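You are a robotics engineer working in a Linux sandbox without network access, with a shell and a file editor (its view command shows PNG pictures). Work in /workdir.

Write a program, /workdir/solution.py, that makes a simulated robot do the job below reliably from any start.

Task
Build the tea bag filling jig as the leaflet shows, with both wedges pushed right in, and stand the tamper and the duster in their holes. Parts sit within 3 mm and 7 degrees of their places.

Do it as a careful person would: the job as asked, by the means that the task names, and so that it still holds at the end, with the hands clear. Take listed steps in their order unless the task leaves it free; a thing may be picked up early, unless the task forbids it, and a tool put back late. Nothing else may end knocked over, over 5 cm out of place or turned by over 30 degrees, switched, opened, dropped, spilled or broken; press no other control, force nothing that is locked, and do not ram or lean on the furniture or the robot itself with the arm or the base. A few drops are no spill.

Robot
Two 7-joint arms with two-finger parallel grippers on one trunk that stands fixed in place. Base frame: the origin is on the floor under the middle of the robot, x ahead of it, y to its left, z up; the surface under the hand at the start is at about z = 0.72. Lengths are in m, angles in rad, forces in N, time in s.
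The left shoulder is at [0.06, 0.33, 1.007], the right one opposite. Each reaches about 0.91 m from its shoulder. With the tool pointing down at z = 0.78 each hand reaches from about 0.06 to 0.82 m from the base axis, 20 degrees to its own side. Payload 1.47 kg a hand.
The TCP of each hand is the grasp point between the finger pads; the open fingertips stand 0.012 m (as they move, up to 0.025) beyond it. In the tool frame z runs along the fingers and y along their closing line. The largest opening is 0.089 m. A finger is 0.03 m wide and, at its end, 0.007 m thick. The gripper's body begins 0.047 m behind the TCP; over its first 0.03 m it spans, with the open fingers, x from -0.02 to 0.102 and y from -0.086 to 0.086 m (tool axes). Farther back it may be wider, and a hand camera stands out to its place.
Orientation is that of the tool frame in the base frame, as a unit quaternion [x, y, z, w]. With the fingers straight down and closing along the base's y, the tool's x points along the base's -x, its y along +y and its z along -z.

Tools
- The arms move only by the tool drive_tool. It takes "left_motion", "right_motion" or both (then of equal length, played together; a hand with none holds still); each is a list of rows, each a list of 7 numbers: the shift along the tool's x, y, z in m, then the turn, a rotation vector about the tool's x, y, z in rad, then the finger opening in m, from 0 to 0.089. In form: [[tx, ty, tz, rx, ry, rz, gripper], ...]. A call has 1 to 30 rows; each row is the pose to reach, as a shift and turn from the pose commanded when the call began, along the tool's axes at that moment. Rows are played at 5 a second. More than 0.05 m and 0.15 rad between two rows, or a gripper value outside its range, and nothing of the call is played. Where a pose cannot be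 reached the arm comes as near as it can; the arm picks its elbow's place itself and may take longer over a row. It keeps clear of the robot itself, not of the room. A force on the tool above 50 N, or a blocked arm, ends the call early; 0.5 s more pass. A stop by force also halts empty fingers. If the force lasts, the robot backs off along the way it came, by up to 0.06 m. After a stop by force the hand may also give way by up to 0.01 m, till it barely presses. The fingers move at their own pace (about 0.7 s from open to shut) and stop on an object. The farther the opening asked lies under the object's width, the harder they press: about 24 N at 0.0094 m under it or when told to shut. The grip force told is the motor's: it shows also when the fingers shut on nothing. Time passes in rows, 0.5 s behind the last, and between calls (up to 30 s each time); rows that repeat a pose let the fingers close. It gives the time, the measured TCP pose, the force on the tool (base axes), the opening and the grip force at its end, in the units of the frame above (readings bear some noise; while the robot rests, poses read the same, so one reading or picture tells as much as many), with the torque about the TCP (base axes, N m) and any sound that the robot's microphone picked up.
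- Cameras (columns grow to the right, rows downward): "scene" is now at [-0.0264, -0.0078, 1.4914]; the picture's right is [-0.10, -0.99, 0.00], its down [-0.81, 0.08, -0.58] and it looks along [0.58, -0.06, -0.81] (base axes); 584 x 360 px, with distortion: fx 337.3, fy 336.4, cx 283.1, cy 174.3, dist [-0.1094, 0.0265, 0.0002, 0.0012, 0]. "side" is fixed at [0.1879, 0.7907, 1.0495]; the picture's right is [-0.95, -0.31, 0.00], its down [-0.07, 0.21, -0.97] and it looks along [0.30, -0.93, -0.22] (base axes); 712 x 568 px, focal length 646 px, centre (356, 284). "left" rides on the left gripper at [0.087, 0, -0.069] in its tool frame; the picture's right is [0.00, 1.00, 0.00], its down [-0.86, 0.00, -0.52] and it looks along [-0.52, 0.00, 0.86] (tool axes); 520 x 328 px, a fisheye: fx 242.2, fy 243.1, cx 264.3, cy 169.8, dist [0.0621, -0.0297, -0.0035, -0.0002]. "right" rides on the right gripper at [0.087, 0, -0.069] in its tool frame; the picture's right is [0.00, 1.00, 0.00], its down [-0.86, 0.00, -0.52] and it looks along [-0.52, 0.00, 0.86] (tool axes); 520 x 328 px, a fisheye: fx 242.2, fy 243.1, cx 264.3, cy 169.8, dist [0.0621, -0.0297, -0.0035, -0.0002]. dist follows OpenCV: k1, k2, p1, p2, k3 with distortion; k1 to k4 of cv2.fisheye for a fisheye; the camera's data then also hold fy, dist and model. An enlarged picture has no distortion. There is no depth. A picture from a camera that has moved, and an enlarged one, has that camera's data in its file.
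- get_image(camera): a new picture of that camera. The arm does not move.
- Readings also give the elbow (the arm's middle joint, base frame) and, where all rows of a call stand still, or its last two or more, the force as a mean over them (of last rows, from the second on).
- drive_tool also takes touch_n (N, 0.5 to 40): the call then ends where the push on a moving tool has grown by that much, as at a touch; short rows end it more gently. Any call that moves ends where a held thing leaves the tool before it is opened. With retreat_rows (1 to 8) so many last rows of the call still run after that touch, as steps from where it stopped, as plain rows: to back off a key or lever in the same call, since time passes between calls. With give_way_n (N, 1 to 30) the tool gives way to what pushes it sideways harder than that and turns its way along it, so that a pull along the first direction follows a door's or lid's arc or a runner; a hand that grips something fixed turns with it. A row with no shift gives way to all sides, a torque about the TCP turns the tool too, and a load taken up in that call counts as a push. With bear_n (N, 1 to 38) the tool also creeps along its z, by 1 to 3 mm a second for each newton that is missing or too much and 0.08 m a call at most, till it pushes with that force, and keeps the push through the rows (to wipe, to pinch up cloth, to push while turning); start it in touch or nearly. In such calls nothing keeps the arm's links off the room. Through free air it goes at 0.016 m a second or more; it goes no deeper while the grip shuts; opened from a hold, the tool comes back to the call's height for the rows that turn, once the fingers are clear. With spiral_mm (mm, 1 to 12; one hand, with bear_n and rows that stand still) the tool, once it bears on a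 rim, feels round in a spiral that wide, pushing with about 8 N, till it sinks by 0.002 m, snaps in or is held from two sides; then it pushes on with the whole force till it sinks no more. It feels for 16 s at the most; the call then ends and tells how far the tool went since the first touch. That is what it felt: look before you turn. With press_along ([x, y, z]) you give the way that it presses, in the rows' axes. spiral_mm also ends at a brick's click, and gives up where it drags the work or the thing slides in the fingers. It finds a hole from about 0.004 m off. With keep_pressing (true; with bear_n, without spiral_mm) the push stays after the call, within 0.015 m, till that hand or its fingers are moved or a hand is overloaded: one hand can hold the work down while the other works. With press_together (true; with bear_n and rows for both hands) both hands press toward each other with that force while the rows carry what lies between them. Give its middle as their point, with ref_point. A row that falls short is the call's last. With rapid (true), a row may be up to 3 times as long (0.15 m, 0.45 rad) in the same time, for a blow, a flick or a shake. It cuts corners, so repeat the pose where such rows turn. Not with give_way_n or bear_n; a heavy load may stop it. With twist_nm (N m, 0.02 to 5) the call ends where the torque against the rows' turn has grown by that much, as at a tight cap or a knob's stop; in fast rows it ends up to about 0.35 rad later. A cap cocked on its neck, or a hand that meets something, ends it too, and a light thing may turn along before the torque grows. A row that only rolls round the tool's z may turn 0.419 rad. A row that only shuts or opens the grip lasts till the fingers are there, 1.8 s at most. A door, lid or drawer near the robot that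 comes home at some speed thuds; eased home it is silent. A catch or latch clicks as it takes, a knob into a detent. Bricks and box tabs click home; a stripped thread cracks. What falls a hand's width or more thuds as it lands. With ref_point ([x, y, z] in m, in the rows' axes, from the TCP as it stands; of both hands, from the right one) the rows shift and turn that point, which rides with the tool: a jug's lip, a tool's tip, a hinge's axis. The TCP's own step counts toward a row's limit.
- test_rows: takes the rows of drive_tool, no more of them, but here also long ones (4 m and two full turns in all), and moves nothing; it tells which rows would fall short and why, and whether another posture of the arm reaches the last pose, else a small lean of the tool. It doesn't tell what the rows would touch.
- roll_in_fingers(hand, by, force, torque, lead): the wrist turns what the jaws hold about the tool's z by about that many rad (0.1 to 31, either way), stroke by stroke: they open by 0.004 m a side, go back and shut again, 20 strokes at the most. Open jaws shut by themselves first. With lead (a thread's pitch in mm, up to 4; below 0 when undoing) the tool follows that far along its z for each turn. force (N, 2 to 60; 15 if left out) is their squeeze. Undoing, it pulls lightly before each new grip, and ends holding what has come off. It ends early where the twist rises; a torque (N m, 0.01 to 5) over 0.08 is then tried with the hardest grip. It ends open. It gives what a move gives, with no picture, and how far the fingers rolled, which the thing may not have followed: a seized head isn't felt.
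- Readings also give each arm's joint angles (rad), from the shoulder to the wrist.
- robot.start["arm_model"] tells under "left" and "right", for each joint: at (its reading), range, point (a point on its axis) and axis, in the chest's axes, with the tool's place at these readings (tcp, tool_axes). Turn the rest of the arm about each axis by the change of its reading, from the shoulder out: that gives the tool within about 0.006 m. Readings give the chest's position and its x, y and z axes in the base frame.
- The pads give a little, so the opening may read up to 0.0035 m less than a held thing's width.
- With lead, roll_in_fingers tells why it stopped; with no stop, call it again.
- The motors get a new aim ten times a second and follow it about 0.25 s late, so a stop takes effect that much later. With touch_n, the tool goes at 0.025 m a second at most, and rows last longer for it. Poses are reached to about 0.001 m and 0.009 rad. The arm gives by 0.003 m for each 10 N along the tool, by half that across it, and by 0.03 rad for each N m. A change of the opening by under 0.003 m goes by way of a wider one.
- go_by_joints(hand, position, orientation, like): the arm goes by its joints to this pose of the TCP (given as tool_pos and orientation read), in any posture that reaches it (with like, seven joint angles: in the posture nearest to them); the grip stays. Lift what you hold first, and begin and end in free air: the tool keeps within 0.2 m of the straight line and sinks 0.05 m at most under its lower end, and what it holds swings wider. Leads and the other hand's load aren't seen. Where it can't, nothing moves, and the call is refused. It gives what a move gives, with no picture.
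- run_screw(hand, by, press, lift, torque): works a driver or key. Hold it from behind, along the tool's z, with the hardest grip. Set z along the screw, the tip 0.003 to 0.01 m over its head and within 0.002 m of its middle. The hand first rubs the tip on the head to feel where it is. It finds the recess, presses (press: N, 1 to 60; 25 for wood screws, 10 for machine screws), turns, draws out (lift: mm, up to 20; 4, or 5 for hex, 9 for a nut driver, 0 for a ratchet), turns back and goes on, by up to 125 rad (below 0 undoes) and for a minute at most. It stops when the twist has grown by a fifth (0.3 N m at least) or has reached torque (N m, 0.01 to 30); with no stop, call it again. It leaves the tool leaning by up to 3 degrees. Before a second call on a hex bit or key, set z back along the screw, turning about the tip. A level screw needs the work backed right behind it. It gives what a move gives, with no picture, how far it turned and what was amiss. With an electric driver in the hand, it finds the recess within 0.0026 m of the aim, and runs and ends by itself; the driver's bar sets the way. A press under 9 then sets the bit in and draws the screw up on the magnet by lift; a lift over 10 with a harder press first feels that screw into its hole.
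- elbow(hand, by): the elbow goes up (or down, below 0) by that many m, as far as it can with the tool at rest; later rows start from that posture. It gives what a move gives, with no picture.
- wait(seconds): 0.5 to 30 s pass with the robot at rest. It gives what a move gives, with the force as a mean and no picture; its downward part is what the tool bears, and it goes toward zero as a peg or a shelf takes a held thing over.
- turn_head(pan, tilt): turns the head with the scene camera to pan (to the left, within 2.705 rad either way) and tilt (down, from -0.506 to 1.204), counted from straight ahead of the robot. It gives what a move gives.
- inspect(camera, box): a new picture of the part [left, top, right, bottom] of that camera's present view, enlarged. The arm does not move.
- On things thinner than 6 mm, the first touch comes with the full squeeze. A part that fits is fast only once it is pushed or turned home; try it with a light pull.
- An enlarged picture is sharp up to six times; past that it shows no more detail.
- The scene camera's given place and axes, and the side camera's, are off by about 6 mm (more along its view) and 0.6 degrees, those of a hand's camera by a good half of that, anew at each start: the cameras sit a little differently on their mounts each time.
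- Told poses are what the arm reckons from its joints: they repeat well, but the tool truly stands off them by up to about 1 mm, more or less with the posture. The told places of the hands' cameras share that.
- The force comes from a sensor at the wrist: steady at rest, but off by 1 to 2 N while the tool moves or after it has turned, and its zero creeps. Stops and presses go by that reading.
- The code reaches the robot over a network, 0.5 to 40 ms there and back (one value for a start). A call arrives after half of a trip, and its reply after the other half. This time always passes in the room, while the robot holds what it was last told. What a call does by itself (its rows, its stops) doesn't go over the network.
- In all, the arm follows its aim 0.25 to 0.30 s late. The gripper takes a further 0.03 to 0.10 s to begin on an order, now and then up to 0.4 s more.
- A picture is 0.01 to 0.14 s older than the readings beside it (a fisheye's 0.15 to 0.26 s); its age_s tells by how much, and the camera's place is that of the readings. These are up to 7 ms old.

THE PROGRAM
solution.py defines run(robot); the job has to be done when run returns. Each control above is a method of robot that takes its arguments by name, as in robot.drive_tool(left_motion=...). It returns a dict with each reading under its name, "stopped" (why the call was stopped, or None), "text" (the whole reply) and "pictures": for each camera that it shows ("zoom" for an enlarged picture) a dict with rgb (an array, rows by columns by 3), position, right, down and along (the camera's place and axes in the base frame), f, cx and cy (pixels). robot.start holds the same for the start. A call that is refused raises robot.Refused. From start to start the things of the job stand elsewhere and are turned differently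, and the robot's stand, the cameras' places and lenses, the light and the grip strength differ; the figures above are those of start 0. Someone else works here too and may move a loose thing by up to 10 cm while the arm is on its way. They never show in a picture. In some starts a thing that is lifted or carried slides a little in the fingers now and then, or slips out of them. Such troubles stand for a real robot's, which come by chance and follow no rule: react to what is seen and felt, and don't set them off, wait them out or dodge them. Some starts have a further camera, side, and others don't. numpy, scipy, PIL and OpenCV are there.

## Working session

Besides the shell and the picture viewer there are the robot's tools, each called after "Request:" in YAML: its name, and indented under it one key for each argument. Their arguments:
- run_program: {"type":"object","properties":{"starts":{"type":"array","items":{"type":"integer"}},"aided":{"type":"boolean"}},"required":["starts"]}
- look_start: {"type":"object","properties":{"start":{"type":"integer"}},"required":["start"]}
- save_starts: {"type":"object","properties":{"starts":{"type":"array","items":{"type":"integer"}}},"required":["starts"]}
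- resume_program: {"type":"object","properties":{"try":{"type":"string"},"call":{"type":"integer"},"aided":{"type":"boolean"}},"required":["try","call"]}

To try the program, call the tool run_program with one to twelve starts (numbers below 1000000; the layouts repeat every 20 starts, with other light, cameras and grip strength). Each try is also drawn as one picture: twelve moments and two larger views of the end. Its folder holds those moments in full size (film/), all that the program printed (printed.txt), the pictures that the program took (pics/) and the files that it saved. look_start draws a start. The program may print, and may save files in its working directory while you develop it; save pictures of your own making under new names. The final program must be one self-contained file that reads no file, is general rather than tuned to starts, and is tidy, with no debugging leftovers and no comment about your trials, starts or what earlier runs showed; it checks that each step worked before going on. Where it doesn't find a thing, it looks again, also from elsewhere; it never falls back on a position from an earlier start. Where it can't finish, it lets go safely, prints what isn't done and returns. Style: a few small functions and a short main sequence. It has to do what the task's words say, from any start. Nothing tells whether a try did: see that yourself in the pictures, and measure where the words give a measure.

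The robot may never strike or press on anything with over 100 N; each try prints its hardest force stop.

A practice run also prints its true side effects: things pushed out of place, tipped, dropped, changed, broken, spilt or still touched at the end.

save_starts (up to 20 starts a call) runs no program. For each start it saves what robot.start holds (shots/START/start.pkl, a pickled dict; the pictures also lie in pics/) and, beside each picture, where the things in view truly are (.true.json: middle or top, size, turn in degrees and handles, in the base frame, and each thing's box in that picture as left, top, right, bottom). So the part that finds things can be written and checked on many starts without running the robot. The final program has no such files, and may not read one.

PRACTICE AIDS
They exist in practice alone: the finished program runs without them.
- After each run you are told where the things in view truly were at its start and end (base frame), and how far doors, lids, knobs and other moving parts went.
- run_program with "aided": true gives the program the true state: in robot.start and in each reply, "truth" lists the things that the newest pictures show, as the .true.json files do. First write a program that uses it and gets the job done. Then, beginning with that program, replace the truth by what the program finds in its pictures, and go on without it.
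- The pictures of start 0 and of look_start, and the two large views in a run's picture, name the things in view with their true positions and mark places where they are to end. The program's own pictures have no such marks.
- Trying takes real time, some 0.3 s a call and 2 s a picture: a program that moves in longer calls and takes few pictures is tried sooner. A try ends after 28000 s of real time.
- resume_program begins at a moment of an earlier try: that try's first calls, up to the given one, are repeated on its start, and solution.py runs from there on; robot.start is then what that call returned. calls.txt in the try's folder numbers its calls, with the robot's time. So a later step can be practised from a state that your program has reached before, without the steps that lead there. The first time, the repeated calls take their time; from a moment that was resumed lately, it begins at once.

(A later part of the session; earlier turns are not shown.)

```bash
cd /workdir; cat src/f_bench.py src/g_survey.py src/h_find.py
```

```text
# ---------------------------------------------------------------- the bench: what is known, and getting about

class Bench:
    """The two hands and all things on the table.  jig is the base's pose; table is where it stood at first."""

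    def __init__(self, robot):
        self.robot, self.readings = robot, dict(robot.start)
        self.hands = [Hand(robot, name, self.readings) for name in ("right", "left")]
        self.jig = self.table = None
        self.things, self.surveyed = [], False
        self.mounts = {camera: np.eye(4) for camera in ("scene", "right", "left")}
        self.head, self.sightings = None, []

    def enlarge(self, camera, box):
        picture = self.robot.inspect(camera=camera, box=[int(v) for v in box])["pictures"]["zoom"]
        balls = np.vstack([hand.joints.balls(hand.reading("joint angles")[None])[0] for hand in self.hands])
        return View(picture, self.mounts[camera]).mask([(hand.shape, hand.pose) for hand in self.hands], balls)

    def look(self, camera, points):
        """An enlarged picture of the points."""
        lens = self.robot.start["pictures"][camera]
        poses = {"scene": self.head, **{hand.name: hand.pose @ LENS for hand in self.hands}}
        local = carry(inverse(poses[camera] @ self.mounts[camera]), points)
        radius = np.arctan2(np.linalg.norm(local[:, :2], axis=1), local[:, 2])[:, None]
        radius = np.tan(np.minimum(radius, 1)) if camera == "scene" else radius
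        pixels = lens["f"] * unit(local[:, :2]) * radius * (1 + lens["dist"][0] * radius ** 2) + (lens["cx"], lens["cy"])
        size, edge = np.array(lens["rgb"].shape[1::-1]), np.array([0 if camera == "scene" else 70, 0])
        low, high = np.maximum(pixels.min(axis=0) - 6, edge), np.minimum(pixels.max(axis=0) + 6, size - edge)
        middle = np.clip((low + high) / 2, 30, size - 30)
        return self.enlarge(camera, np.r_[np.minimum(low, middle - 30), np.maximum(high, middle + 30)])

    def of_kind(self, *kinds):
        return [thing for thing in self.things if thing.kind in kinds]

    def seated(self, thing):
        return any(sits(thing.kind, thing.pose, self.jig @ seat) for seat in seats(thing.kind))

    def loose(self, *kinds):
        return [thing for thing in self.of_kind(*kinds) if not self.seated(thing)]

    def bodies(self, *but):
        """All that stands on the table, without the things named and those in a hand."""
        held = [hand.load for hand in self.hands]
        found = [thing.body for thing in self.things if thing not in but and thing not in held]
        return found if self.surveyed else found + [(UNSURVEYED, self.table)]

    def walls(self, hand):
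        return [(SURROUNDINGS, self.table), (PARKED[-hand.side], np.eye(4))]

    def room(self, hand, poses, angles):
        """For each posture: the gap of hand and load to the things on the table, and of the whole arm to the walls."""
        dots = np.vstack([hand.shape.dots] + ([carry(hand.grasp, SHAPES[hand.load.kind].dots)] if hand.load else []))
        dots, walls = carry(poses, dots), self.walls(hand)
        return (np.minimum(least_gaps(dots, self.bodies(), 0.04), dots[..., 2].min(axis=1) - self.jig[2, 3]),
                np.minimum(least_gaps(dots, walls, 0.04), link_room(hand.joints, angles, walls)))

    def lifts(self, hand, pose, seed=None):
        """Some poses in free air straight above a pose, with their joint angles."""
        poses = np.array([shifted(pose, Z * height) for height in np.arange(0, 0.25, 0.02)])
        angles, costs = hand.joints.solve(poses, seed)
        if seed is not None:
            angles[0], costs[0] = seed, 0
        free = np.isfinite(costs) & (self.room(hand, poses, angles)[0] > 0.024)
        return list(zip(poses[free], angles[free]))[:7:2]

    def shortfall(self, hand, postures):
        """By how much the arm comes nearer to things than wanted while its joints run through the postures."""
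        path = np.vstack([np.linspace(a, b, 2 + int(np.max(np.abs(b - a) * (30, 30, 20, 30, 15, 15, 6))))
                          for a, b in zip(postures, postures[1:])])
        poses, share = hand.joints.forward(path)[0], np.linspace(0, 1, len(path))
        if poses[:, 2, 3].min() < poses[[0, -1], 2, 3].min() - 0.04:
            return np.inf
        table, walls = self.room(hand, poses, path)
        ends = np.minimum(walls[0] + 0.05 * share, walls[-1] + 0.05 * (1 - share))
        if table.min() < 0.014 or walls.min() < min(0.005, ends.min() - 0.003):
            return np.inf
        return max(0, np.max(np.minimum(ends, 0.025) - walls), 0.02 - table.min())

    def route(self, hand, goal):
        """A way to a pose: up, across by the joints (if need be with a detour), and down."""
        pairs = list(product(self.lifts(hand, hand.aim, hand.reading("joint angles")), self.lifts(hand, goal)))
        pairs.sort(key=lambda pair: pair[0][0][2, 3] + pair[1][0][2, 3])
        chance, best = np.random.default_rng(0), (np.inf, None)
        for trial in range(150 if pairs else 0):
            route = list(pairs[trial % len(pairs)])
            if trial >= len(pairs):
                via = route[0][1] + (route[1][1] - route[0][1]) * chance.uniform(0, 1, 7)
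                via += chance.normal(0, 0.2, 7) * (1, 1, 0, 1, 0, 0, 0)
                route.insert(1, (hand.joints.forward(via[None])[0][0], via))
                if not np.isfinite(hand.joints.solve(route[1][0][None], via)[1][0]):
                    continue
            best = min(best, (self.shortfall(hand, [angles for _, angles in route]), route), key=lambda b: b[0])
            if best[0] <= 0.0002 * max(5, trial - len(pairs)):
                break
        if best[1] is None:
            raise Trouble(f"the {hand.name} hand has no free way")
        return best[1]

    def go(self, hand, goal):
        route, hand.parked = self.route(hand, goal), False
        stop = route[0][0][2, 3] > hand.aim[2, 3] + MM and hand.move(route[0][0], speed=0.15)
        for pose, angles in route[1:]:
            stop = stop or hand.swing(pose, angles)
        stop = stop or (route[-1][0][2, 3] > goal[2, 3] + MM and hand.move(goal))
        if stop:
            raise Trouble(f"the {hand.name} hand was stopped on its way ({stop})")
        if np.abs(hand.pose - goal).max() > 0.03:
            raise Trouble(f"the {hand.name} hand did not get to its goal")

    def travel(self, hand, goal):
        """Bring a hand to a pose in free air, with the other one out of the way."""
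        for other in self.hands:
            if other is not hand:
                self.park(other)
        self.go(hand, goal)

    def park(self, hand):
        if not hand.parked:
            y = 0.38 if hand.side > 0 else np.clip(self.table[1, 3] - 0.36, -0.44, -0.37)
            self.go(hand, frame((0.26, y, 1.06), Z * np.pi) @ POINTING_DOWN)
            hand.parked = True

    def awkwardness(self, hand, poses, gap):
        """How awkward each pose is; infinite where it is out of reach or leaves less than the gap to things."""
        angles, costs = hand.joints.solve(np.array(poses))
        table, walls = self.room(hand, np.array(poses), angles)
        return np.where((table > gap) & (walls > 0.015), costs, np.inf)

    def vantage(self, hand, target, heading, distance):
        """A free pose from which the hand's camera looks at the target, about along the heading."""
        options = []
        for swerve, pitch, scale in product((0, -20, 20, -45, 45), (65, 55, 75, 45), (1, 0.85, 1.15)):
            pose = frame(turn=Z * (heading + swerve * DEG)) @ frame(turn=Y * (pitch - 59) * DEG) @ POINTING_DOWN
            pose = shifted(pose, target - carry(pose @ LENS, Z * distance * scale))
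            options.append((pose, abs(swerve) / 40 + abs(pitch - 65) / 30 + 3 * abs(scale - 1)))
        costs = self.awkwardness(hand, [pose for pose, _ in options], 0.035) + [cost for _, cost in options]
        return options[costs.argmin()][0] if np.isfinite(costs.min()) else None

# ---------------------------------------------------------------- pictures of the table

def outline(pose, xs, ys, zs):
    return carry(pose, block(xs, ys, zs) * MM)


def find_base(bench):
    """The jig's rough pose from the head's camera."""
    shape = SHAPES["base"]
    height, width = bench.robot.start["pictures"]["scene"]["rgb"].shape[:2]
    for pan, tilt in ((-0.15, 0.95), (-0.4, 0.9), (0.15, 0.9)):
        bench.hands[0].call("turn_head", pan=pan, tilt=tilt)
        bench.hands[0].rest()
        view = bench.enlarge("scene", (0.25 * width, 0.15 * height, 0.75 * width, 0.75 * height))
        match = search(shape, frame((0.6, -0.05, TABLE_Z)), [view], spread_of((130, 130, 1), (0.1, 0.1, 1)), most=5000)
        match = search(shape, match.pose, [view], spread_of((6, 6, 0.5), (0.1, 0.1, 4)))
        if match.quality > 0.55:
            bench.head = view.told
            return match.pose
    raise Trouble("the jig's base is not to be seen")


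def calibrate(bench, camera, view):
    """With one more view of the base, work out anew the jig's pose and how the cameras sit on their mounts."""
    shape = SHAPES["base"]
    far = 5 if any(name == camera != "scene" for name, *_ in bench.sightings) else 18
    match = search(shape, bench.jig, [view], spread_of((far, far, far / 2), (0.4, 0.4, 0.5)), most=3000)
    if DEBUG: print(camera, round(match.quality, 2), round(match.seen, 2), fmt(match.pose))  #dev
    if match.quality < 0.65 or match.seen < 0.25:
        return
    index = view.visible(shape, match.pose)
    pixels, normals, _ = view.trace(carry(match.pose, shape.points[index]), shape.tangents[index] @ match.pose[:3, :3].T)
    offsets, clear = edge_offsets(view, pixels, normals, 1.5)
    weights = np.sqrt(50 * clear / len(index)) / (1 + (2 * offsets) ** 2)
    bench.sightings.append((camera, view, shape.points[index], pixels + offsets[:, None] * normals,
                            normals * weights[:, None]))
    spreads = np.ravel([np.repeat((3 * MM, 0.35 * DEG), 3) * (2 if name == "scene" else 1) for name in bench.mounts])

    def unpack(values):
        mounts = [frame(v[:3], v[3:]) for v in values[4:].reshape(-1, 6)]
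        return frame(values[:3], Z * values[3]), dict(zip(bench.mounts, mounts))

    def errors(values):
        jig, mounts = unpack(values)
        misses = [values[4:] / spreads, [(values[2] - TABLE_Z) / MM]]
        for name, seen, points, edges, across in bench.sightings:
            seen.pose = seen.told @ mounts[name]
            misses.append(np.sum((seen.project(carry(jig, points)) - edges) * across, axis=1))
        return np.concatenate(misses)

    bench.jig, bench.mounts = unpack(least_squares(errors, np.r_[bench.jig[:3, 3], 0, 0 * spreads], x_scale=0.01).x)
    bench.table = bench.jig


# Where the left hand's camera looks (the right one's mirrors it): heading, distance, target and width of the picture.
VANTAGES = ((15, 450, (-80, 220), (20, 440)), (90, 450, (-80, 250), (0, 440)), (90, 300, (0, -40), (-180, 180)),
            (-90, 300, (0, 40), (-180, 180)), (-80, 450, (-80, 170), (-160, 400)))


def table_pictures(bench):
    """Pictures of the table, each with its camera: from the head, and from each hand in several directions."""
    for hand in bench.hands[::-1]:
        bench.park(hand)
    for y in (-290, 0, 270):
        yield "scene", bench.look("scene", outline(bench.table, TABLE_X, (y - 180, y + 180), (0, 150)))
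    for hand, (heading, distance, (x, y), ys) in product(bench.hands[::-1], VANTAGES):
        target = carry(bench.table, np.array([x, hand.side * y, 0]) * MM)
        pose = bench.vantage(hand, target, hand.side * heading * DEG, distance * MM)
        if pose is not None and attempt(bench.travel, hand, pose):
            hand.rest()
            yield hand.name, bench.look(hand.name, outline(bench.table, TABLE_X, hand.side * np.array(ys), (0, 100)))


def first_views(bench):
    """Find the base, calibrate the cameras on it, and return views of the whole table."""
    bench.jig = bench.table = find_base(bench)
    for camera in bench.mounts:
        calibrate(bench, camera, bench.look(camera, carry(bench.jig, SHAPES["base"].corners * 1.2)))
    pictures = []
    for camera, view in table_pictures(bench):
        calibrate(bench, camera, view)
        pictures.append((camera, view))
    for camera, view in pictures:
        view.pose = view.told @ bench.mounts[camera]
    return [view for _, view in pictures]


# ---------------------------------------------------------------- finding the things

WOOD, BLUE, RED, BROWN, GREY = (0.3, 1.0), (-2, -0.25), (0.7, 2), (0.12, 0.8), (-0.15, 0.15)     # ranges of warmth

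# For each kind: how many there are, the turn after which it looks the same, its colour, and points (mm) that show it.
LOOKS = {
    "bar": (1, 180, WOOD, [(0, 0, 11), *block((-165, -62, 62, 165), (-20, 20), (11,))]),
    "tool rack": (1, 360, WOOD, [(0, 0, 23), *block((-22, 22), (-100, -55, 58, 100), (23,))]),
    "funnel rack": (1, 90, WOOD, [(0, 0, 29), *block((-52, 52), (-20, 20), (29,)), *block((-20, 20), (-52, 52), (29,))]),
    "upright": (2, 180, WOOD, [(0, 0, 90), (0, 0, 121), *block((0,), (-14, 14), (35, 85))]),
    "holder": (4, 180, BLUE, [(0, 0, 10), *block((-19, 19), (-11, 11), (10,))]),
    "duster": (1, 0, RED, [(0, 0, 45), (0, 0, 32)]),
    "tamper": (1, 0, BROWN, [(0, 0, 82), (0, 0, 55)]),
    "funnel": (4, 0, GREY, [(0, 0, 65), (0, 0, 45)]),
    "wedge": (2, 360, BROWN, [(10, 0, 10), (15, 0, 6), (-5, 0, 5)]),
}
RACK_PLACES = {"upright": [("tool rack", (0, y, 4), np.pi / 2) for y in (85, 30)],
               "tamper": [("tool rack", (0, -25, 4), 0)], "duster": [("tool rack", (0, -80, 4), 0)],
               "funnel": [("funnel rack", place, 0) for place in block((-42, 42), (-42, 42), (4,))]}
ON_THE_TABLE, ANYHOW = spread_of((10, 10, 0.5), (0.3, 0.3, 12)), spread_of((6, 6, 4), (8, 8, 8))


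def coloured(views, points, colour):
    """The share of sightings in which each set of points has the colour."""
    tints = warmth(views, points)
    return np.sum((tints > colour[0]) & (tints < colour[1]), axis=(0, 2)) / (np.isfinite(tints).sum(axis=(0, 2)) + 0.1)


def table_grid(bench, step):
    xs, ys = (np.arange(*span, step / MM) for span in (TABLE_X, TABLE_Y))
    return carry(bench.table, block(xs, ys, (0,)) * MM).reshape(len(xs), len(ys), 3)


def with_colour(kind, poses, views, share=1.0):
    """Those poses at which the views show the kind's colour."""
    colour, cores = LOOKS[kind][2:]
    least = share * {BLUE: 0.35, WOOD: 0.7}.get(colour, 0.6)
    return poses[coloured(views, carry(poses, np.array(cores) * MM), colour) > least] if len(poses) else poses


def standing_poses(bench, kind, views, step):
    """Poses on the table at which the views' colours allow a thing of this kind to stand."""
    _, period, colour, cores = LOOKS[kind]
    core = np.array(cores[0]) * MM
    spots = table_grid(bench, step).reshape(-1, 1, 3) + Z * core[2]
    spots = spots[(coloured(views, spots, colour) > 0.25 + 0.17 * (colour != BLUE)) & (least_gaps(spots, bench.bodies(), 0.01) > 2 * MM)]
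    turns = np.arange(0, max(period, 1) * DEG, min(1.2 * step / SHAPES[kind].radius, 15 * DEG))
    poses = np.repeat([[frame(turn=Z * turn) @ frame(-core) for turn in turns]], len(spots), axis=0)
    poses[:, :, :3, 3] += spots
    return with_colour(kind, poses.reshape(-1, 4, 4), views)


class Ground:
    """The heights at which a falling thing meets something: with and without what is up on the uprights."""
    STEP = 2 * MM

    def __init__(self, bench):
        self.grid = table_grid(bench, self.STEP)
        self.into, self.layers = inverse(frame(self.grid[0, 0], turn_of(bench.table))), np.repeat([self.grid[..., 2]], 2, 0)
        for shape, pose in bench.bodies():
            tops = shape.exits(carry(inverse(pose), self.grid.reshape(-1, 3)), carry(inverse(pose), 100 * Z))
            layers = self.layers[int(lowest(shape, pose) > TABLE_Z + 0.05):]
            np.maximum(layers, self.grid[..., 2] + (100 - TABLE_Z) * tops.reshape(layers.shape[1:]), out=layers)

    def under(self, points, layer):
        cells = (carry(self.into, points.reshape(-1, 3))[:, :2] / self.STEP).round().astype(int)
        cells = np.clip(cells, 0, np.array(self.grid.shape[:2]) - 1).T.reshape(2, *points.shape[:-1])
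        return self.layers[layer, cells[0], cells[1]]

    def settle(self, shape, poses, layer):
        """Let each pose down and tip it until it rests."""
        dots = shape.dots[::1 + len(shape.dots) // 150]
        turns, middles = poses[:, :3, :3], carry(poses, dots.mean(axis=0)[None])
        for angle in 16 * DEG * 0.75 ** np.arange(11):
            arms = (dots - dots.mean(axis=0)) @ turns.transpose(0, 2, 1)
            sunk = self.under(middles + arms, layer) - arms[..., 2]
            lever = arms[np.arange(len(arms)), sunk.argmax(axis=1)]
            turns = Rotation.from_rotvec(unit(np.cross(lever, Z)) * angle).as_matrix() @ turns
        middles[:, 0, 2] = sunk.max(axis=1)
        return poses_of(turns, middles[:, 0] - turns @ dots.mean(axis=0))


def strange_places(bench, ground, views, radius, count):
    """The places round which the views show most edges that no known thing explains, each with its ground layer."""
    grid = ground.grid[::4, ::4].reshape(-1, 3)
    layers = np.repeat((0, 1), len(grid))
    places = np.tile(grid, (2, 1))
    places[:, 2] = ground.under(places, layers) + 0.012
    found, bodies = [], bench.bodies()
    for view in views:
        known = np.zeros(view.free.shape, np.uint8)
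        for shape, pose in bodies:
            for pixel in view.project(carry(pose, shape.points[view.visible(shape, pose, bodies)])):
                cv2.circle(known, pixel.round().astype(int), 1 + int(2 * MM * view.scale(pose[:3, 3])), 1, -1)
        scale = view.scale(bench.jig[:3, 3])
        edges = np.linalg.norm(view.field(1), axis=2) ** 2 * (known == 0) * view.free
        density = lookup(cv2.GaussianBlur(edges, (0, 0), 0.35 * radius * scale), view.project(places))[:, 0]
        found.append(np.where(view.shows(places, bodies), np.sqrt(density), np.nan))
    marks, chosen = np.nansum(found, axis=0) / (np.isfinite(found).sum(axis=0) + 1), []
    for _ in range(count):
        chosen.append((places[marks.argmax()], layers[marks.argmax()]))
        log("   strange", np.round(carry(inverse(bench.jig), chosen[-1][0]) * 1000), chosen[-1][1], round(marks.max(), 2))  #dev
        marks[np.linalg.norm(places - chosen[-1][0], axis=1) < max(radius, 0.04)] = 0
    return chosen


def dropped_poses(kind, ground, place, layer):
    """Many poses in which a thing may have come to rest near a place."""
    chance, count, shape = np.random.default_rng(0), 20000, SHAPES[kind]
    shifts = chance.uniform(-1, 1, (count, 3)) * (0.015 + 0.5 * shape.radius)
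    turns = Rotation.from_rotvec(Z * chance.uniform(0, 2 * np.pi, (count, 1))).as_matrix()
    ways = np.array(rests(kind))[np.arange(count) % len(rests(kind))]
    return ground.settle(shape, poses_of(turns, place + shifts) @ ways, layer)


def mark_of(shape, match, views):
    """How far the views bear a match out, from 0 to 2."""
    return scores(shape, match.pose[None], views, 2.5 * MM)[0] + match.quality


def matches_among(bench, shape, poses, views, step, count, spread=ON_THE_TABLE):
    """Fits that start from the most promising poses, each with its mark."""
    poses, marks = shortlist(shape, poses, views, step)
    boxes, found = carry(poses, block(*np.c_[shape.low, shape.high])), []
    while len(found) < count and np.any(marks > 0.15):
        best = marks.argmax()
        marks[np.linalg.norm(boxes.mean(axis=1) - boxes[best].mean(axis=0), axis=1) < max(0.015, 0.25 * shape.radius)] = 0
        match = fit(shape, poses[best], views, spread, bench.bodies(), 1.2 * step, frame(boxes[best].mean(axis=0)))
        found.append((mark_of(shape, match, views), match.pose))
    return found


def standing_matches(bench, kind, views):
    """Matches for things that stand in their racks or on the table."""
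    shape, missing = SHAPES[kind], LOOKS[kind][0] - len(bench.of_kind(kind))
    step = 0.008 if shape.radius > 0.08 else 0.005
    places = [rack.pose @ frame(np.array(place) * MM, Z * turn)
              for name, place, turn in RACK_PLACES.get(kind, ()) for rack in bench.of_kind(name)]
    return (matches_among(bench, shape, np.reshape(places, (-1, 4, 4)), views, step, 8)
            + matches_among(bench, shape, standing_poses(bench, kind, views, step), views, step, 2 * missing + 3))


def dropped_matches(bench, kind, views):
    """Matches for things that have fallen, be it on the table or on other things."""
    shape, ground, matches = SHAPES[kind], Ground(bench), []
    for place, layer in strange_places(bench, ground, views, shape.radius, 6):
        seeing = [view for view in views if view.shows(place[None], bench.bodies())[0]]
        poses = dropped_poses(kind, ground, place, layer)
        for way in range(len(rests(kind))):
            matches += matches_among(bench, shape, with_colour(kind, poses[way::len(rests(kind))], seeing, 0.5), seeing,
                                     0.004 + 0.02 * shape.radius, 1, ANYHOW)
    return matches


def adopt(bench, kind, matches):
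    """Add the best matches that do not run into what is known, till there are enough things of the kind."""
    shape = SHAPES[kind]
    for mark, pose in sorted(matches, key=lambda pair: -pair[0]):
        dots = carry(pose, shape.dots)
        room = least_gaps(dots[None, dots[:, 2] > carry(pose, shape.middle)[2]], bench.bodies(), 0.01)[0]
        log("   find", kind, round(mark, 2), round(room * 1000), fmt(inverse(bench.jig) @ pose))  #dev
        if len(bench.of_kind(kind)) < LOOKS[kind][0] and mark > 0.95 and room > -4 * MM:
            bench.things.append(Thing(kind, pose))


def survey(bench):
    """Find everything for the first time."""
    views = first_views(bench)
    keep_survey(bench, views)  #dev
    bench.things, bench.surveyed = [Thing("base", bench.jig)], True
    for kind in LOOKS:
        adopt(bench, kind, standing_matches(bench, kind, views))


def follow_base(bench, views):
    """Move the jig, with all that is seated in it, to where the views show its base."""
    jig = [thing for thing in bench.things if thing.kind == "base" or bench.seated(thing)]
    for reach in (4, 50):
        match = search(SHAPES["base"], bench.jig, views, spread_of((reach, reach, 0.3), (0.05, 0.05, 0.5 + reach / 6)),
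                       [thing.body for thing in jig[1:]] if reach < 10 else (), most=5000)
        log("   base", round(match.quality, 2), fmt(inverse(bench.jig) @ match.pose))  #dev
        if match.quality > 0.6:
            for thing in jig:
                thing.pose = match.pose @ inverse(bench.jig) @ thing.pose
            bench.jig = match.pose
            return


def take_stock(bench):
    """Look over the whole table again: keep what is still in its place and seek the rest, standing or fallen."""
    bench.surveyed = False
    views = [view for _, view in table_pictures(bench)]
    keep_survey(bench, views)  #dev
    bench.surveyed, lost = True, []
    follow_base(bench, views)
    for thing in bench.things[1:]:
        match = fit(SHAPES[thing.kind], thing.pose, views, spread_of((2, 2, 1), (1, 1, 2)), bench.bodies(thing))
        log("   stock", thing.kind, bench.seated(thing), round(match.quality, 2), round(mark_of(SHAPES[thing.kind], match, views), 2), fmt(inverse(thing.pose) @ match.pose))  #dev
        thing.pose = match.pose
        if match.quality < 0.55:
            lost.append(thing)
    bench.things = [thing for thing in bench.things if thing not in lost]
    for kind, (count, *_) in LOOKS.items():
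        if len(bench.of_kind(kind)) < count:
            adopt(bench, kind, standing_matches(bench, kind, views) + dropped_matches(bench, kind, views))
```

```bash
cd /workdir; cat src/i_plan.py src/j_work.py src/k_main.py; cat dev/dbg.py dev/L.py dev/t21.py
```

```text
# ---------------------------------------------------------------- choosing what to move, and how

# The parts in the leaflet's order, and how far each goes into its seat.
DEPTHS = {"holder": 16 * MM, "upright": 16 * MM, "bar": 32 * MM, "wedge": 21 * MM, "funnel": COLLAR * MM,
          "tamper": 16 * MM, "duster": 16 * MM}


@dataclass
class Plan:
    cost: float
    hand: Hand
    thing: Thing
    grip: Grip
    up: Stance
    down: Stance


def sites(bench, thing, pose, fetching):
    """For each hand, its stances for taking a thing from a pose or for leaving it there."""
    hover = DEPTHS[thing.kind] + 0.05
    sizes = (0.08, (16 * MM, 9 * MM), 12 * MM) if fetching else (hover, (6 * MM,), 6 * MM)
    return [Site(hand.joints, thing.kind, pose, bench.bodies(thing), bench.walls(hand), bench.jig[2, 3], *sizes)
            for hand in bench.hands]


def cheapest(plans):
    return min(filter(None, plans), key=lambda plan: plan.cost, default=None)


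def transfer(bench, thing, sources, targets, lifting=True):
    """The best plan for moving a thing between two lists of sites, or None."""
    found = [(hand, *best_transfer(thing.kind, source, target, lifting))
             for hand, source, target in zip(bench.hands, sources, targets)]
    return cheapest(Plan(cost, hand, thing, *rest) for hand, cost, *rest in found if np.isfinite(cost))


def direct(bench, thing, pose, lifting=True):
    return transfer(bench, thing, sites(bench, thing, thing.pose, True), sites(bench, thing, pose, False), lifting)


def free_places(bench, thing, count):
    """The roomiest places on the table, well apart."""
    places = carry(bench.table, block(range(-170, 41, 10), range(-350, 351, 10), (0,)) * MM)
    bodies = bench.bodies(thing) + [(SURROUNDINGS, bench.table)]
    marks = least_gaps(places[:, None] + np.array([Z * 0.01, Z * 0.07]), bodies, 0.1)
    roomy, found = marks > SHAPES[thing.kind].radius * 0.7 + 0.01, []
    marks -= 0.05 * np.linalg.norm(places - thing.middle, axis=1)
    while len(found) < count and roomy.any():
        found.append(places[roomy][marks[roomy].argmax()])
        roomy &= np.linalg.norm(places - found[-1], axis=1) > 0.08
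    return found


def spots(bench, thing, place, rest):
    """The poses in which a thing can rest at a place in one way."""
    headings = 8 if rest[2, 2] < 0.99 else max(1, 8 // SPINS[thing.kind])
    poses = [frame(place, Z * k * np.pi / 4) @ rest for k in range(headings)]
    return [pose for pose in poses if clearance(SHAPES[thing.kind], pose, bench.bodies(thing), 0.01) > 8 * MM]


def stopover(bench, thing, goal=None, ways=1):
    """A plan that takes a thing to a free spot on the table, from where it can go on to the goal."""
    sources, targets = sites(bench, thing, thing.pose, True), goal is not None and sites(bench, thing, goal, False)
    for rest, place in product(rests(thing.kind)[:ways], free_places(bench, thing, 3)):
        plans = []
        for spot in spots(bench, thing, place, rest):
            plan = transfer(bench, thing, sources, sites(bench, thing, spot, False))
            onward = plan and (transfer(bench, thing, sites(bench, thing, spot, True), targets) if targets else plan)
            if onward:
                plans.append(replace(plan, cost=plan.cost + onward.cost))
        if plans:
            return cheapest(plans)
    return None


def slide(bench, thing, goal):
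    """A plan that slides a thing a little, to where it can be taken to the goal."""
    targets = sites(bench, thing, goal, False)
    for shift in (-0.012, -0.007, 0.012, -0.02):
        pose = shifted(thing.pose, X * shift)
        if (clearance(SHAPES[thing.kind], pose, bench.bodies(thing), 0.01) > 3 * MM
                and transfer(bench, thing, sites(bench, thing, pose, True), targets)):
            return direct(bench, thing, pose, lifting=False)
    return None


def make_way(bench, things, goal):
    """Plans, or None, for a first move that helps one of the things to the goal, the plainest first."""
    for thing in things:
        yield slide(bench, thing, goal) if thing.kind == "bar" else stopover(bench, thing, goal, len(rests(thing.kind)))
    for thing in things:
        if thing.pose[2, 2] < 0:
            for place in free_places(bench, thing, 1):
                yield stopover(bench, thing, shifted(rests(thing.kind)[0], place), len(rests(thing.kind)))
    gaps = {other: min(clearance(*other.body, [thing.body], 0.1) for thing in things if thing is not other)
            for other in bench.loose(*DEPTHS) if other.kind != "bar" and things != [other]}
    for other in sorted(gaps, key=gaps.get):
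        if gaps[other] < 0.08:
            yield stopover(bench, other)


# ---------------------------------------------------------------- picking a part up and setting it in

CARRIERS = {"bar": ("base", "upright"), "wedge": ("upright", "bar"), "funnel": ("upright", "bar")}     # else the base
IN_THE_FINGERS = spread_of((4, 1, 4), (0.7, 5, 0.7))                    # how a part may slide, in the tool frame
PECKS = MM * np.array([(0, 0, 0)] + [(sign * x, sign * y, 0) for x, y in ((0, 1), (1.3, 0), (0, 2), (1.3, 1), (1.3, -1), (2.5, 0))
                                     for sign in (1, -1)])
PINCHED = 32 * MM                                                       # a tenon with a wedge's head against it


def around(kind, pose, margin):
    shape = SHAPES[kind]
    return carry(pose, block(*np.c_[shape.low - margin, shape.high + margin]))


def pick(bench, plan):
    hand, thing = plan.hand, plan.thing
    hand.set_fingers(plan.grip.width + plan.up.slack)
    bench.travel(hand, shifted(plan.up.tool, Z * 0.07))
    hand.rest()
    view = bench.look(hand.name, around(thing.kind, plan.up.part, 0.015))
    match = search(SHAPES[thing.kind], plan.up.part, [view], spread_of((3, 3, 0.7), (0.4, 0.4, 3)), bench.bodies(thing))
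    keep("pick", thing.kind, match.pose, [view], hand, bench)  #dev
    log("pick", thing.kind, hand.name, "moved", fmt(inverse(plan.up.part) @ match.pose), round(match.quality, 2), round(match.seen, 2))  #dev
    if match.quality < 0.6:
        raise Trouble(f"the {thing.kind} is not where it was")
    thing.pose = match.pose
    if hand.steer(thing.pose @ plan.grip.tool, touch_n=5):
        raise Trouble(f"the fingers met something on the way to the {thing.kind}")
    hand.set_fingers(plan.grip.width - 12 * MM)
    hand.load, hand.grip, hand.grasp = thing, plan.grip, inverse(plan.grip.tool)
    if not hand.holding:
        raise Trouble(f"the fingers did not close on the {thing.kind}")


@lru_cache(None)
def carrier_shape(kinds):
    return joined([(SHAPES[kind], seat) for kind in kinds for seat in seats(kind) or [np.eye(4)]])


def close_views(bench, hand, thing, pose, seat):
    """Views of a thing near its seat from the hand and the head, their poses corrected by what carries the seat."""
    kinds = CARRIERS.get(thing.kind, ("base",))
    points = np.vstack([around(thing.kind, pose, 0.01), around(thing.kind, seat, 0.03)])
    blockers = bench.bodies(thing, *bench.of_kind(*kinds)) + [(SHAPES[thing.kind], pose)]
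    spread = spread_of((1.6, 4 if thing.kind == "wedge" else 1.6, 1.6), (0.2, 0.2, 0.2))
    hand.rest()
    views = [bench.look(camera, points) for camera in (hand.name, "scene")]
    matches = [search(carrier_shape(kinds), bench.jig, [view], spread, blockers, frame(seat[:3, 3])) for view in views]
    for view, match in zip(views, matches):
        log("  reg", fmt(inverse(frame(seat[:3, 3])) @ match.pose @ inverse(bench.jig) @ frame(seat[:3, 3])), round(match.quality, 2), round(match.seen, 2))  #dev
        if match.quality > 0.5:
            view.pose = bench.jig @ inverse(match.pose) @ view.pose
    if max(match.quality for match in matches) < 0.5:
        raise Trouble("the jig is not where it was")
    return views


def sight_load(bench, hand, views, tool):
    """Measure how the part sits in the fingers; tool is the hand's pose as the views have it."""
    thing = hand.load
    match = search(SHAPES[thing.kind], tool @ hand.grasp, views, IN_THE_FINGERS, bench.bodies(), tool, most=3000)
    keep("held", thing.kind, match.pose, views, hand, bench)  #dev
    log("  held", fmt(inverse(tool) @ match.pose @ inverse(hand.grasp)), round(match.quality, 2), round(match.seen, 2))  #dev
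    if match.quality < 0.5 or not hand.holding:
        raise Trouble(f"the {thing.kind} is not seen in the hand")
    hand.grasp = inverse(tool) @ match.pose


def sight_seat(bench, hand, seat):
    """Measure the part in the hand against its seat; gives the seat's pose as the arm reckons it."""
    views = close_views(bench, hand, hand.load, hand.load_pose, seat)
    correction = views[0].pose @ inverse(views[0].told @ bench.mounts[hand.name])
    sight_load(bench, hand, views, correction @ hand.pose)
    log("  vs seat", fmt(inverse(seat) @ correction @ hand.load_pose))  #dev
    return inverse(correction) @ seat


def lower_in(bench, hand, seat):
    """Line the part up over its seat and lower it by touch; where it catches, try again a little to the side."""
    kind = hand.load.kind
    clear = DEPTHS[kind] + 3 * MM
    bench.travel(hand, hand.placing(seat, Z * (clear + 0.02)))
    for _ in range(3):
        hand.steer(hand.placing(sight_seat(bench, hand, seat), Z * (clear + 6 * MM)), touch_n=6)
        home = hand.placing(sight_seat(bench, hand, seat))
        for side in PECKS:
            hand.steer(shifted(home, side + Z * clear), touch_n=6)
            hand.steer(*(shifted(home, side + Z * z) for z in (clear - 2.5 * MM, -3 * MM)), speed=0.02, touch_n=6)
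            short = hand.pose[2, 3] - home[2, 3]
            if short < 6 * MM and hand.holding:
                return
            log("  CAUGHT", kind, round(short * 1000, 1))  #dev
            hand.rise(max(clear - short, 2 * MM), speed=0.04, touch_n=12)
            if not hand.holding:
                raise Trouble(f"the {kind} has slipped out")
    raise Trouble(f"the {kind} does not go in")


def slide_in(bench, hand, seat):
    """Feel for the bar with the wedge, then slide the wedge's tip into the tenon just above it."""
    out = seat[:3, 0]
    clear = out * (DEPTHS["wedge"] + 3 * MM)
    bench.travel(hand, hand.placing(seat, clear + Z * 0.02))
    for _ in range(4):
        hand.steer(hand.placing(sight_seat(bench, hand, seat), clear + Z * 7 * MM), touch_n=3)
        home = hand.placing(sight_seat(bench, hand, seat))
        hand.steer(*(shifted(home, clear + Z * z * MM) for z in (3, -4)), speed=0.01, touch_n=2)
        home[2, 3] = hand.pose[2, 3] + 0.6 * MM
        hand.steer(shifted(home, clear))
        hand.steer(shifted(home, out * 7 * MM), speed=0.02, touch_n=3)
        aim = sight_seat(bench, hand, seat)
        if sits("wedge", hand.load_pose, aim):
            return
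        log("  CAUGHT wedge", fmt(inverse(aim) @ hand.load_pose))  #dev
        hand.steer(shifted(home, clear), touch_n=6)
    raise Trouble("the wedge does not go in")


def set_down(bench, hand, spot):
    """Put the part in the hand on the table by touch."""
    bench.travel(hand, hand.placing(spot, Z * 0.025))
    hand.rest()
    sight_load(bench, hand, [bench.look(hand.name, around(hand.load.kind, hand.load_pose, 0.015))], hand.pose)
    if not hand.steer(*(hand.placing(spot, Z * height) for height in (0.008, -0.008)), touch_n=3):
        raise Trouble(f"the {hand.load.kind} does not meet the table")


def release(hand, slack):
    hand.load.pose = hand.load_pose
    hand.set_fingers(hand.grip.width + slack)
    hand.load = None
    hand.rise(0.08, speed=0.08)


def confirm(bench, hand, thing, seat):
    """See that a part has stayed in its seat."""
    wedge = thing.kind == "wedge"
    guess = seat @ frame(X * 8 * MM * (wedge and not thing.locked))
    views = close_views(bench, hand, thing, guess, seat)
    spread = spread_of((5 if wedge else 1.5, 1.5, 2), (1, 1, 1.5))
    match = search(SHAPES[thing.kind], guess, views, spread, bench.bodies(thing), guess)
    keep("seated", thing.kind, match.pose, views, hand, bench)  #dev
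    log("  seated", fmt(inverse(seat) @ match.pose), round(match.quality, 2), round(match.seen, 2))  #dev
    thing.pose = match.pose
    if match.quality < 0.55 or not sits(thing.kind, thing.pose, seat):
        raise Trouble(f"the {thing.kind} is not in its seat")


def bring(bench, kind, seat):
    """Set a part of this kind into the seat or, if none can be taken there as things stand, make way for one."""
    things = bench.loose(kind)
    if not things:
        raise Trouble(f"no {kind} is to be seen")
    plan = cheapest(direct(bench, thing, seat) for thing in things)
    log("PLAN", kind, fmt(inverse(bench.jig) @ seat), plan and (plan.hand.name, round(plan.cost, 2)))  #dev
    if plan:
        pick(bench, plan)
        (slide_in if kind == "wedge" else lower_in)(bench, plan.hand, plan.down.part)
        release(plan.hand, plan.down.slack)
        confirm(bench, plan.hand, plan.thing, plan.down.part)
        return
    plan = next(filter(None, make_way(bench, things, seat)), None)
    if plan is None:
        raise Trouble(f"there is no way to bring a {kind} to its seat")
    log("MAKE WAY", plan.thing.kind, plan.hand.name, round(plan.cost, 2), fmt(inverse(bench.jig) @ plan.up.part), fmt(inverse(bench.jig) @ plan.down.part))  #dev
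    pick(bench, plan)
    if plan.thing.kind == "bar":
        plan.hand.move(shifted(plan.hand.aim, (plan.down.part - plan.up.part)[:3, 3]), speed=0.015, touch_n=8)
    else:
        set_down(bench, plan.hand, plan.down.part)
    release(plan.hand, plan.down.slack)


def pinch_home(bench, wedge, seat):
    """Squeeze the wedge's head against the tenon, so that no force goes into the loose base."""
    short = np.clip((inverse(seat) @ wedge.pose)[0, 3], 0, 0.02)
    middle = seat @ frame((3.5 * MM, 0, 11.5 * MM + fingertip(PINCHED)))
    options = [(bench.awkwardness(hand, [shifted(pose, Z * 0.03)], 0)[0] + 0.5 * hand.parked, hand, pose)
               for hand in bench.hands for pose in (middle @ frame(turn=Z * turn * DEG) @ POINTING_DOWN for turn in (-90, 90))]
    cost, hand, pose = min(options, key=lambda option: option[0])
    if not np.isfinite(cost):
        raise Trouble("the wedge is out of reach")
    log("PINCH", hand.name, round(short * 1000, 1))  #dev
    hand.set_fingers(PINCHED + short + 14 * MM)
    bench.travel(hand, shifted(pose, seat[:3, 0] * short / 2 + Z * 0.03))
    if hand.steer(shifted(pose, seat[:3, 0] * short / 2), touch_n=4):
        raise Trouble("the fingers met something on the way to the wedge")
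    for share in (0.35, 0):
        hand.opening = PINCHED + 2 * share * short
        hand.steer(shifted(pose, seat[:3, 0] * share * short), speed=0.005)
    hand.set_fingers(0)
    hand.rest()
    wedge.locked = abs(hand.reading("finger_gap") - PINCHED) < 1.5 * MM
    hand.set_fingers(PINCHED + 18 * MM)
    hand.rise(0.06, speed=0.08)
    confirm(bench, hand, wedge, seat)
    if not wedge.locked:
        raise Trouble("the wedge is not right in")


# ---------------------------------------------------------------- the job

SETBACKS, STEPS = 12, 60                     # the most that the program goes through


def open_steps(bench):
    """What is still to do, in the leaflet's order: a name, a function and its arguments."""
    for kind in DEPTHS:
        for seat in (bench.jig @ seat for seat in seats(kind)):
            thing = next((thing for thing in bench.of_kind(kind) if sits(kind, thing.pose, seat)), None)
            if thing is None:
                yield f"{kind} to be set in", bring, kind, seat
            elif kind == "wedge" and not thing.locked:
                yield "wedge to be pushed right in", pinch_home, thing, seat


def put_aside(bench, hand):
    """Set the part in the hand down on a free spot, in a way that the present grip allows."""
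    thing = hand.load
    poses = [spot for rest, place in product(rests(thing.kind), free_places(bench, thing, 3))
             for spot in spots(bench, thing, place, rest)]
    tools = [hand.placing(pose, Z * 0.025) for pose in poses]
    costs = bench.awkwardness(hand, tools, 0.02) + [10 * (1 + tool[2, 2]) for tool in tools] if poses else [np.inf]
    set_down(bench, hand, poses[np.argmin(costs)] if np.isfinite(np.min(costs)) else thing.pose)


def free_hands(bench):
    """Leave nothing in the hands, and lift them clear."""
    for hand in bench.hands:
        if hand.holding:
            attempt(put_aside, bench, hand)
        if hand.holding:
            hand.rise(-0.2, touch_n=3)
        if hand.load:
            release(hand, 10 * MM)


def build(bench):
    """Work through the leaflet, taking stock after each setback and at the end."""
    setbacks, checked = 0, False
    for _ in range(STEPS):
        step = next(open_steps(bench), None)
        if (step is None and checked) or setbacks == SETBACKS:
            break
        if step: snapshot(bench, step[0].split()[0])  #dev
        checked = step is None
        if checked or not attempt(step[1], bench, *step[2:]):
            setbacks += not checked
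            free_hands(bench)
            attempt(take_stock, bench)


def run(robot):
    robot = Spy(robot)  #dev
    bench = Bench(robot)
    if "STATE" in globals(): bench = restore(robot, STATE)  #dev
    if bench.surveyed or attempt(survey, bench):
        build(bench)
        for hand in bench.hands:
            attempt(bench.park, hand)
    undone = [step[0] for step in open_steps(bench)] if bench.things else ["everything"]
    print("Not done: " + ", ".join(undone) + "." if undone else "The jig is built.")
def draw(view,items,zoom=1.0,blockers=(),crop=None):
    im=cv2.resize(view.rgb.astype(np.uint8)[:,:,::-1],None,fx=zoom,fy=zoom,interpolation=cv2.INTER_CUBIC).copy()
    allpx=[]
    for it in items:
        shape,pose=it[:2]; col=it[2] if len(it)>2 else (0,255,0)
        idx=view.visible(shape,pose,[b for b in blockers if b[1] is not pose])
        px=(view.project(carry(pose,shape.points[idx]))+0.5)*zoom-0.5; allpx.append(px)
        for u,v in px: cv2.circle(im,(int(round(u*16)),int(round(v*16))),10,col,-1,cv2.LINE_AA,4)
    if crop is not None:
        px=np.vstack(allpx); lo=np.maximum(px.min(0)-crop,0).astype(int); hi=(px.max(0)+crop).astype(int); im=im[lo[1]:hi[1],lo[0]:hi[0]]
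    return im
def sheet(ims,cols,size,name):
    res=[]
    for im in ims:
        k=min(size[1]/im.shape[0],size[0]/im.shape[1])
        a=cv2.resize(im,None,fx=k,fy=k,interpolation=cv2.INTER_CUBIC if k>1 else cv2.INTER_AREA)
        c=np.zeros((size[1],size[0],3),np.uint8); c[:a.shape[0],:a.shape[1]]=a[:size[1],:size[0]]; res.append(c)
    while len(res)%cols: res.append(np.zeros_like(res[0]))
    cv2.imwrite(name,np.vstack([np.hstack(res[i:i+cols]) for i in range(0,len(res),cols)]))
def fmt(T): return f"{np.round(T[:3,3]*1000,1)} {np.round(turn_of(T)/DEG,2)}"
KIND={'jig base':'base','bag holder':'holder','upright':'upright','funnel bar':'bar','locking wedge':'wedge','leaf funnel':'funnel','leaf tamper':'tamper','leaf duster':'duster'}
def true_pose(t):
    k=KIND[t['name']]
    return k,frame([*t['centre'][:2],t['foot_top_z'][0]],Z*DEG*(t['yaw']+(90 if k=='base' else 0)))
def truth_of(start):
    import json,glob
    T={}
    for f in glob.glob(f'/workdir/shots/{start%20}/pics/*.true.json'):
        for t in json.load(open(f))['things']: T[(t['name'],tuple(t['centre']))]=t
    return [true_pose(t) for t in T.values()]
import pickle,time
def log(*a):
    with open('log.txt','a') as f: print(*a,file=f)
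def save(n,o): pickle.dump(o,open(n+'.pkl','wb'))
def pack(v): return dict(rgb=v.rgb.astype(np.uint8),told=v.told,pose=v.pose,f=v.f,centre=v.centre,free=np.packbits(v.free))
def unpack_view(d):
    T=d['told']; v=View(dict(rgb=d['rgb'],right=T[:3,0],down=T[:3,1],along=T[:3,2],position=T[:3,3],f=d['f'],cx=d['centre'][0]+.5,cy=d['centre'][1]+.5),inverse(T)@d['pose'])
    v.free=np.unpackbits(d['free'])[:v.free.size].reshape(v.free.shape)>0
    return v
def load_pic(path):
    import json
    d=json.load(open(path.replace('.png','.json'))); d['rgb']=cv2.imread(path)[:,:,::-1].copy(); return d
class Spy:
    def __init__(s,robot): s._r=robot; s.start=robot.start; s.Refused=robot.Refused; s.n=0; s.last=robot.start
    def __getattr__(s,name):
        def f(**a):
            try: r=getattr(s._r,name)(**a)
            except s._r.Refused as e: log('   REFUSED',name,str(e)[:300]); raise
            s.n+=1; s.last=r
            h=a.get('hand') or ('left' if 'left_motion' in a else 'right' if 'right_motion' in a else None)
            if h:
                o={k:v for k,v in a.items() if k not in('hand','left_motion','right_motion','position','orientation','like')}
                row=np.round(np.array(a[h+'_motion'][-1])*1000,1).tolist() if name=='drive_tool' else ''
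                log(f"   #{s.n} {r['clock']:.0f}s {h[0]} {name[:5]} {row} {o or ''} -> {np.round(np.array(r[h+'_tool_pos'])*1000,1).tolist()} F{np.round(r[h+'_wrist_force'],1).tolist()} g{r[h+'_finger_gap']*1000:.1f} q{np.round(r[h+'_joint angles'],2).tolist()} {(r['stopped'] or '')[:150]}")
            for k in ('sound','sounds'):
                if r.get(k): log('   SOUND',r[k])
            return r
        return f
def load_data(i):
    d=pickle.load(open(f'/workdir/data/{i}.pkl','rb')); return d['jig'],[unpack_view(v) for v in d['views']]
def sharpness(shape,pose,views,blockers=(),sig=0.7):
    a=b=0
    for v in views:
        idx=v.visible(shape,pose,blockers)
        if len(idx)<5: continue
        px,n,st=v.trace(carry(pose,shape.points[idx]),shape.tangents[idx]@pose[:3,:3].T)
        off,clear=edge_offsets(v,px,n,3*sig+0.5); w=st*shape.lengths[idx]
        a+=np.sum(w*clear*np.exp(-off**2/2/sig**2)); b+=w.sum()
    return a/max(b,1e-9)
def tune(build,params,cases,step=0.6,rounds=3,sig=0.7,reach=2*MM):
    """cases: list of [pose, views, spread, blockers]"""
    def score(p,keep=False):
        sh=build(**p); t=0
        for c in cases:
            m=fit(sh,c[0],c[1],c[2],c[3],reach=reach); t+=sharpness(sh,m.pose,c[1],c[3],sig)
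            if keep: c[0]=m.pose
        return t/len(cases)
    for r in range(rounds):
        s0=score(params,True)
        for k in params:
            lo,hi=(score({**params,k:params[k]+d}) for d in(-step,step))
            cur=lo-2*s0+hi
            d=np.clip(step*(lo-hi)/(2*cur),-1.5*step,1.5*step) if cur<0 else step*np.sign(hi-lo)
            s1=score({**params,k:params[k]+d})
            if s1>s0: params[k]+=d; s0=s1
        print(round(s0,3),{k:round(float(v),2) for k,v in params.items()},flush=True); step*=0.7
    return params
DEBUG=False

KEPT=[0]
def keep(tag,kind,pose,views,hand,bench):
    KEPT[0]+=1
    save(f'k{KEPT[0]:03d}_{tag}_{kind}',dict(kind=kind,pose=pose,views=[pack(v) for v in views],tool=hand.pose,jig=bench.jig,things=[(t.kind,t.pose,t.locked) for t in bench.things if t is not hand.load],clock=bench.readings['clock']))
def snapshot(bench,tag):
    n=bench.robot.n
    save(f's{n:03d}_{tag}',dict(n=n,start={k:(v if k!='pictures' else {c:{a:(b if a!='rgb' else np.zeros((*b.shape[:2],0))) for a,b in p.items()} for c,p in v.items()}) for k,v in bench.robot.start.items() if k!='truth'},
        readings={k:v for k,v in bench.readings.items() if k not in('pictures','arm_model','truth')},jig=bench.jig,mounts=bench.mounts,head=bench.head,
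        table=bench.table,things=[(t.kind,t.pose,t.locked) for t in bench.things],hands=[(h.aim,h.opening,h.parked) for h in bench.hands]))
def restore(robot,d):
    robot.start=d['start']; robot.n=d['n']; b=Bench(robot); b.readings.update(d['readings'])
    b.jig,b.mounts,b.head,b.surveyed=d['jig'],d['mounts'],d['head'],True
    b.things=[Thing(*t) for t in d['things']]; b.table=d.get('table',b.jig)
    for h,v in zip(b.hands,d['hands']): h.aim,h.opening,h.parked=v
    return b
def keep_survey(bench,views):
    save(f'v{bench.robot.n:03d}',dict(jig=bench.jig,table=bench.table,views=[pack(v) for v in views],things=[(t.kind,t.pose,t.locked) for t in bench.things]))
def offline(d):
    class R:
        n=0
    return restore(R(),d)
import os
os.environ['OPENBLAS_NUM_THREADS']='1'; os.environ['OMP_NUM_THREADS']='1'
import cv2; cv2.setNumThreads(1)
import glob,pickle,sys
for _f in sorted(glob.glob('/workdir/src/*.py'))+['/workdir/dev/dbg.py']:
    exec(compile(open(_f).read(),_f,'exec'))
np.set_printoptions(suppress=True,linewidth=200)
log=lambda *a: print(*a) if DEBUG else None
exec(open('/workdir/dev/L.py').read())
# offline take_stock on a saved vNNN.pkl
DEBUG=True
def stock_offline(f):
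    d=pickle.load(open(f,'rb')); sn=pickle.load(open(sorted(glob.glob(os.path.dirname(f)+'/s*_*.pkl'))[0],'rb')); b=offline(sn)
    b.jig,b.table,b.things=d['jig'],d['table'],[Thing(*t) for t in d['things']]
    vs=[unpack_view(v) for v in d['views']]
    return b,vs
if __name__=='__main__' and len(sys.argv)>1:
  for f in sys.argv[1:]:
    b,vs=stock_offline(f); lines=[]
    log=lambda *a: lines.append(' '.join(map(str,a)))
    table_pictures=lambda b: [(0,v) for v in vs]; keep_survey=lambda *a:0
    t=time.time(); take_stock(b); print(f,f'{time.time()-t:.0f}s',{k:LOOKS[k][0]-len(b.of_kind(k)) for k in LOOKS if LOOKS[k][0]!=len(b.of_kind(k))})
    n=0
    for l in lines:
        n=n+1 if 'find' in l else 0
        if 'strange' in l or 0<n<5: print(l)
```

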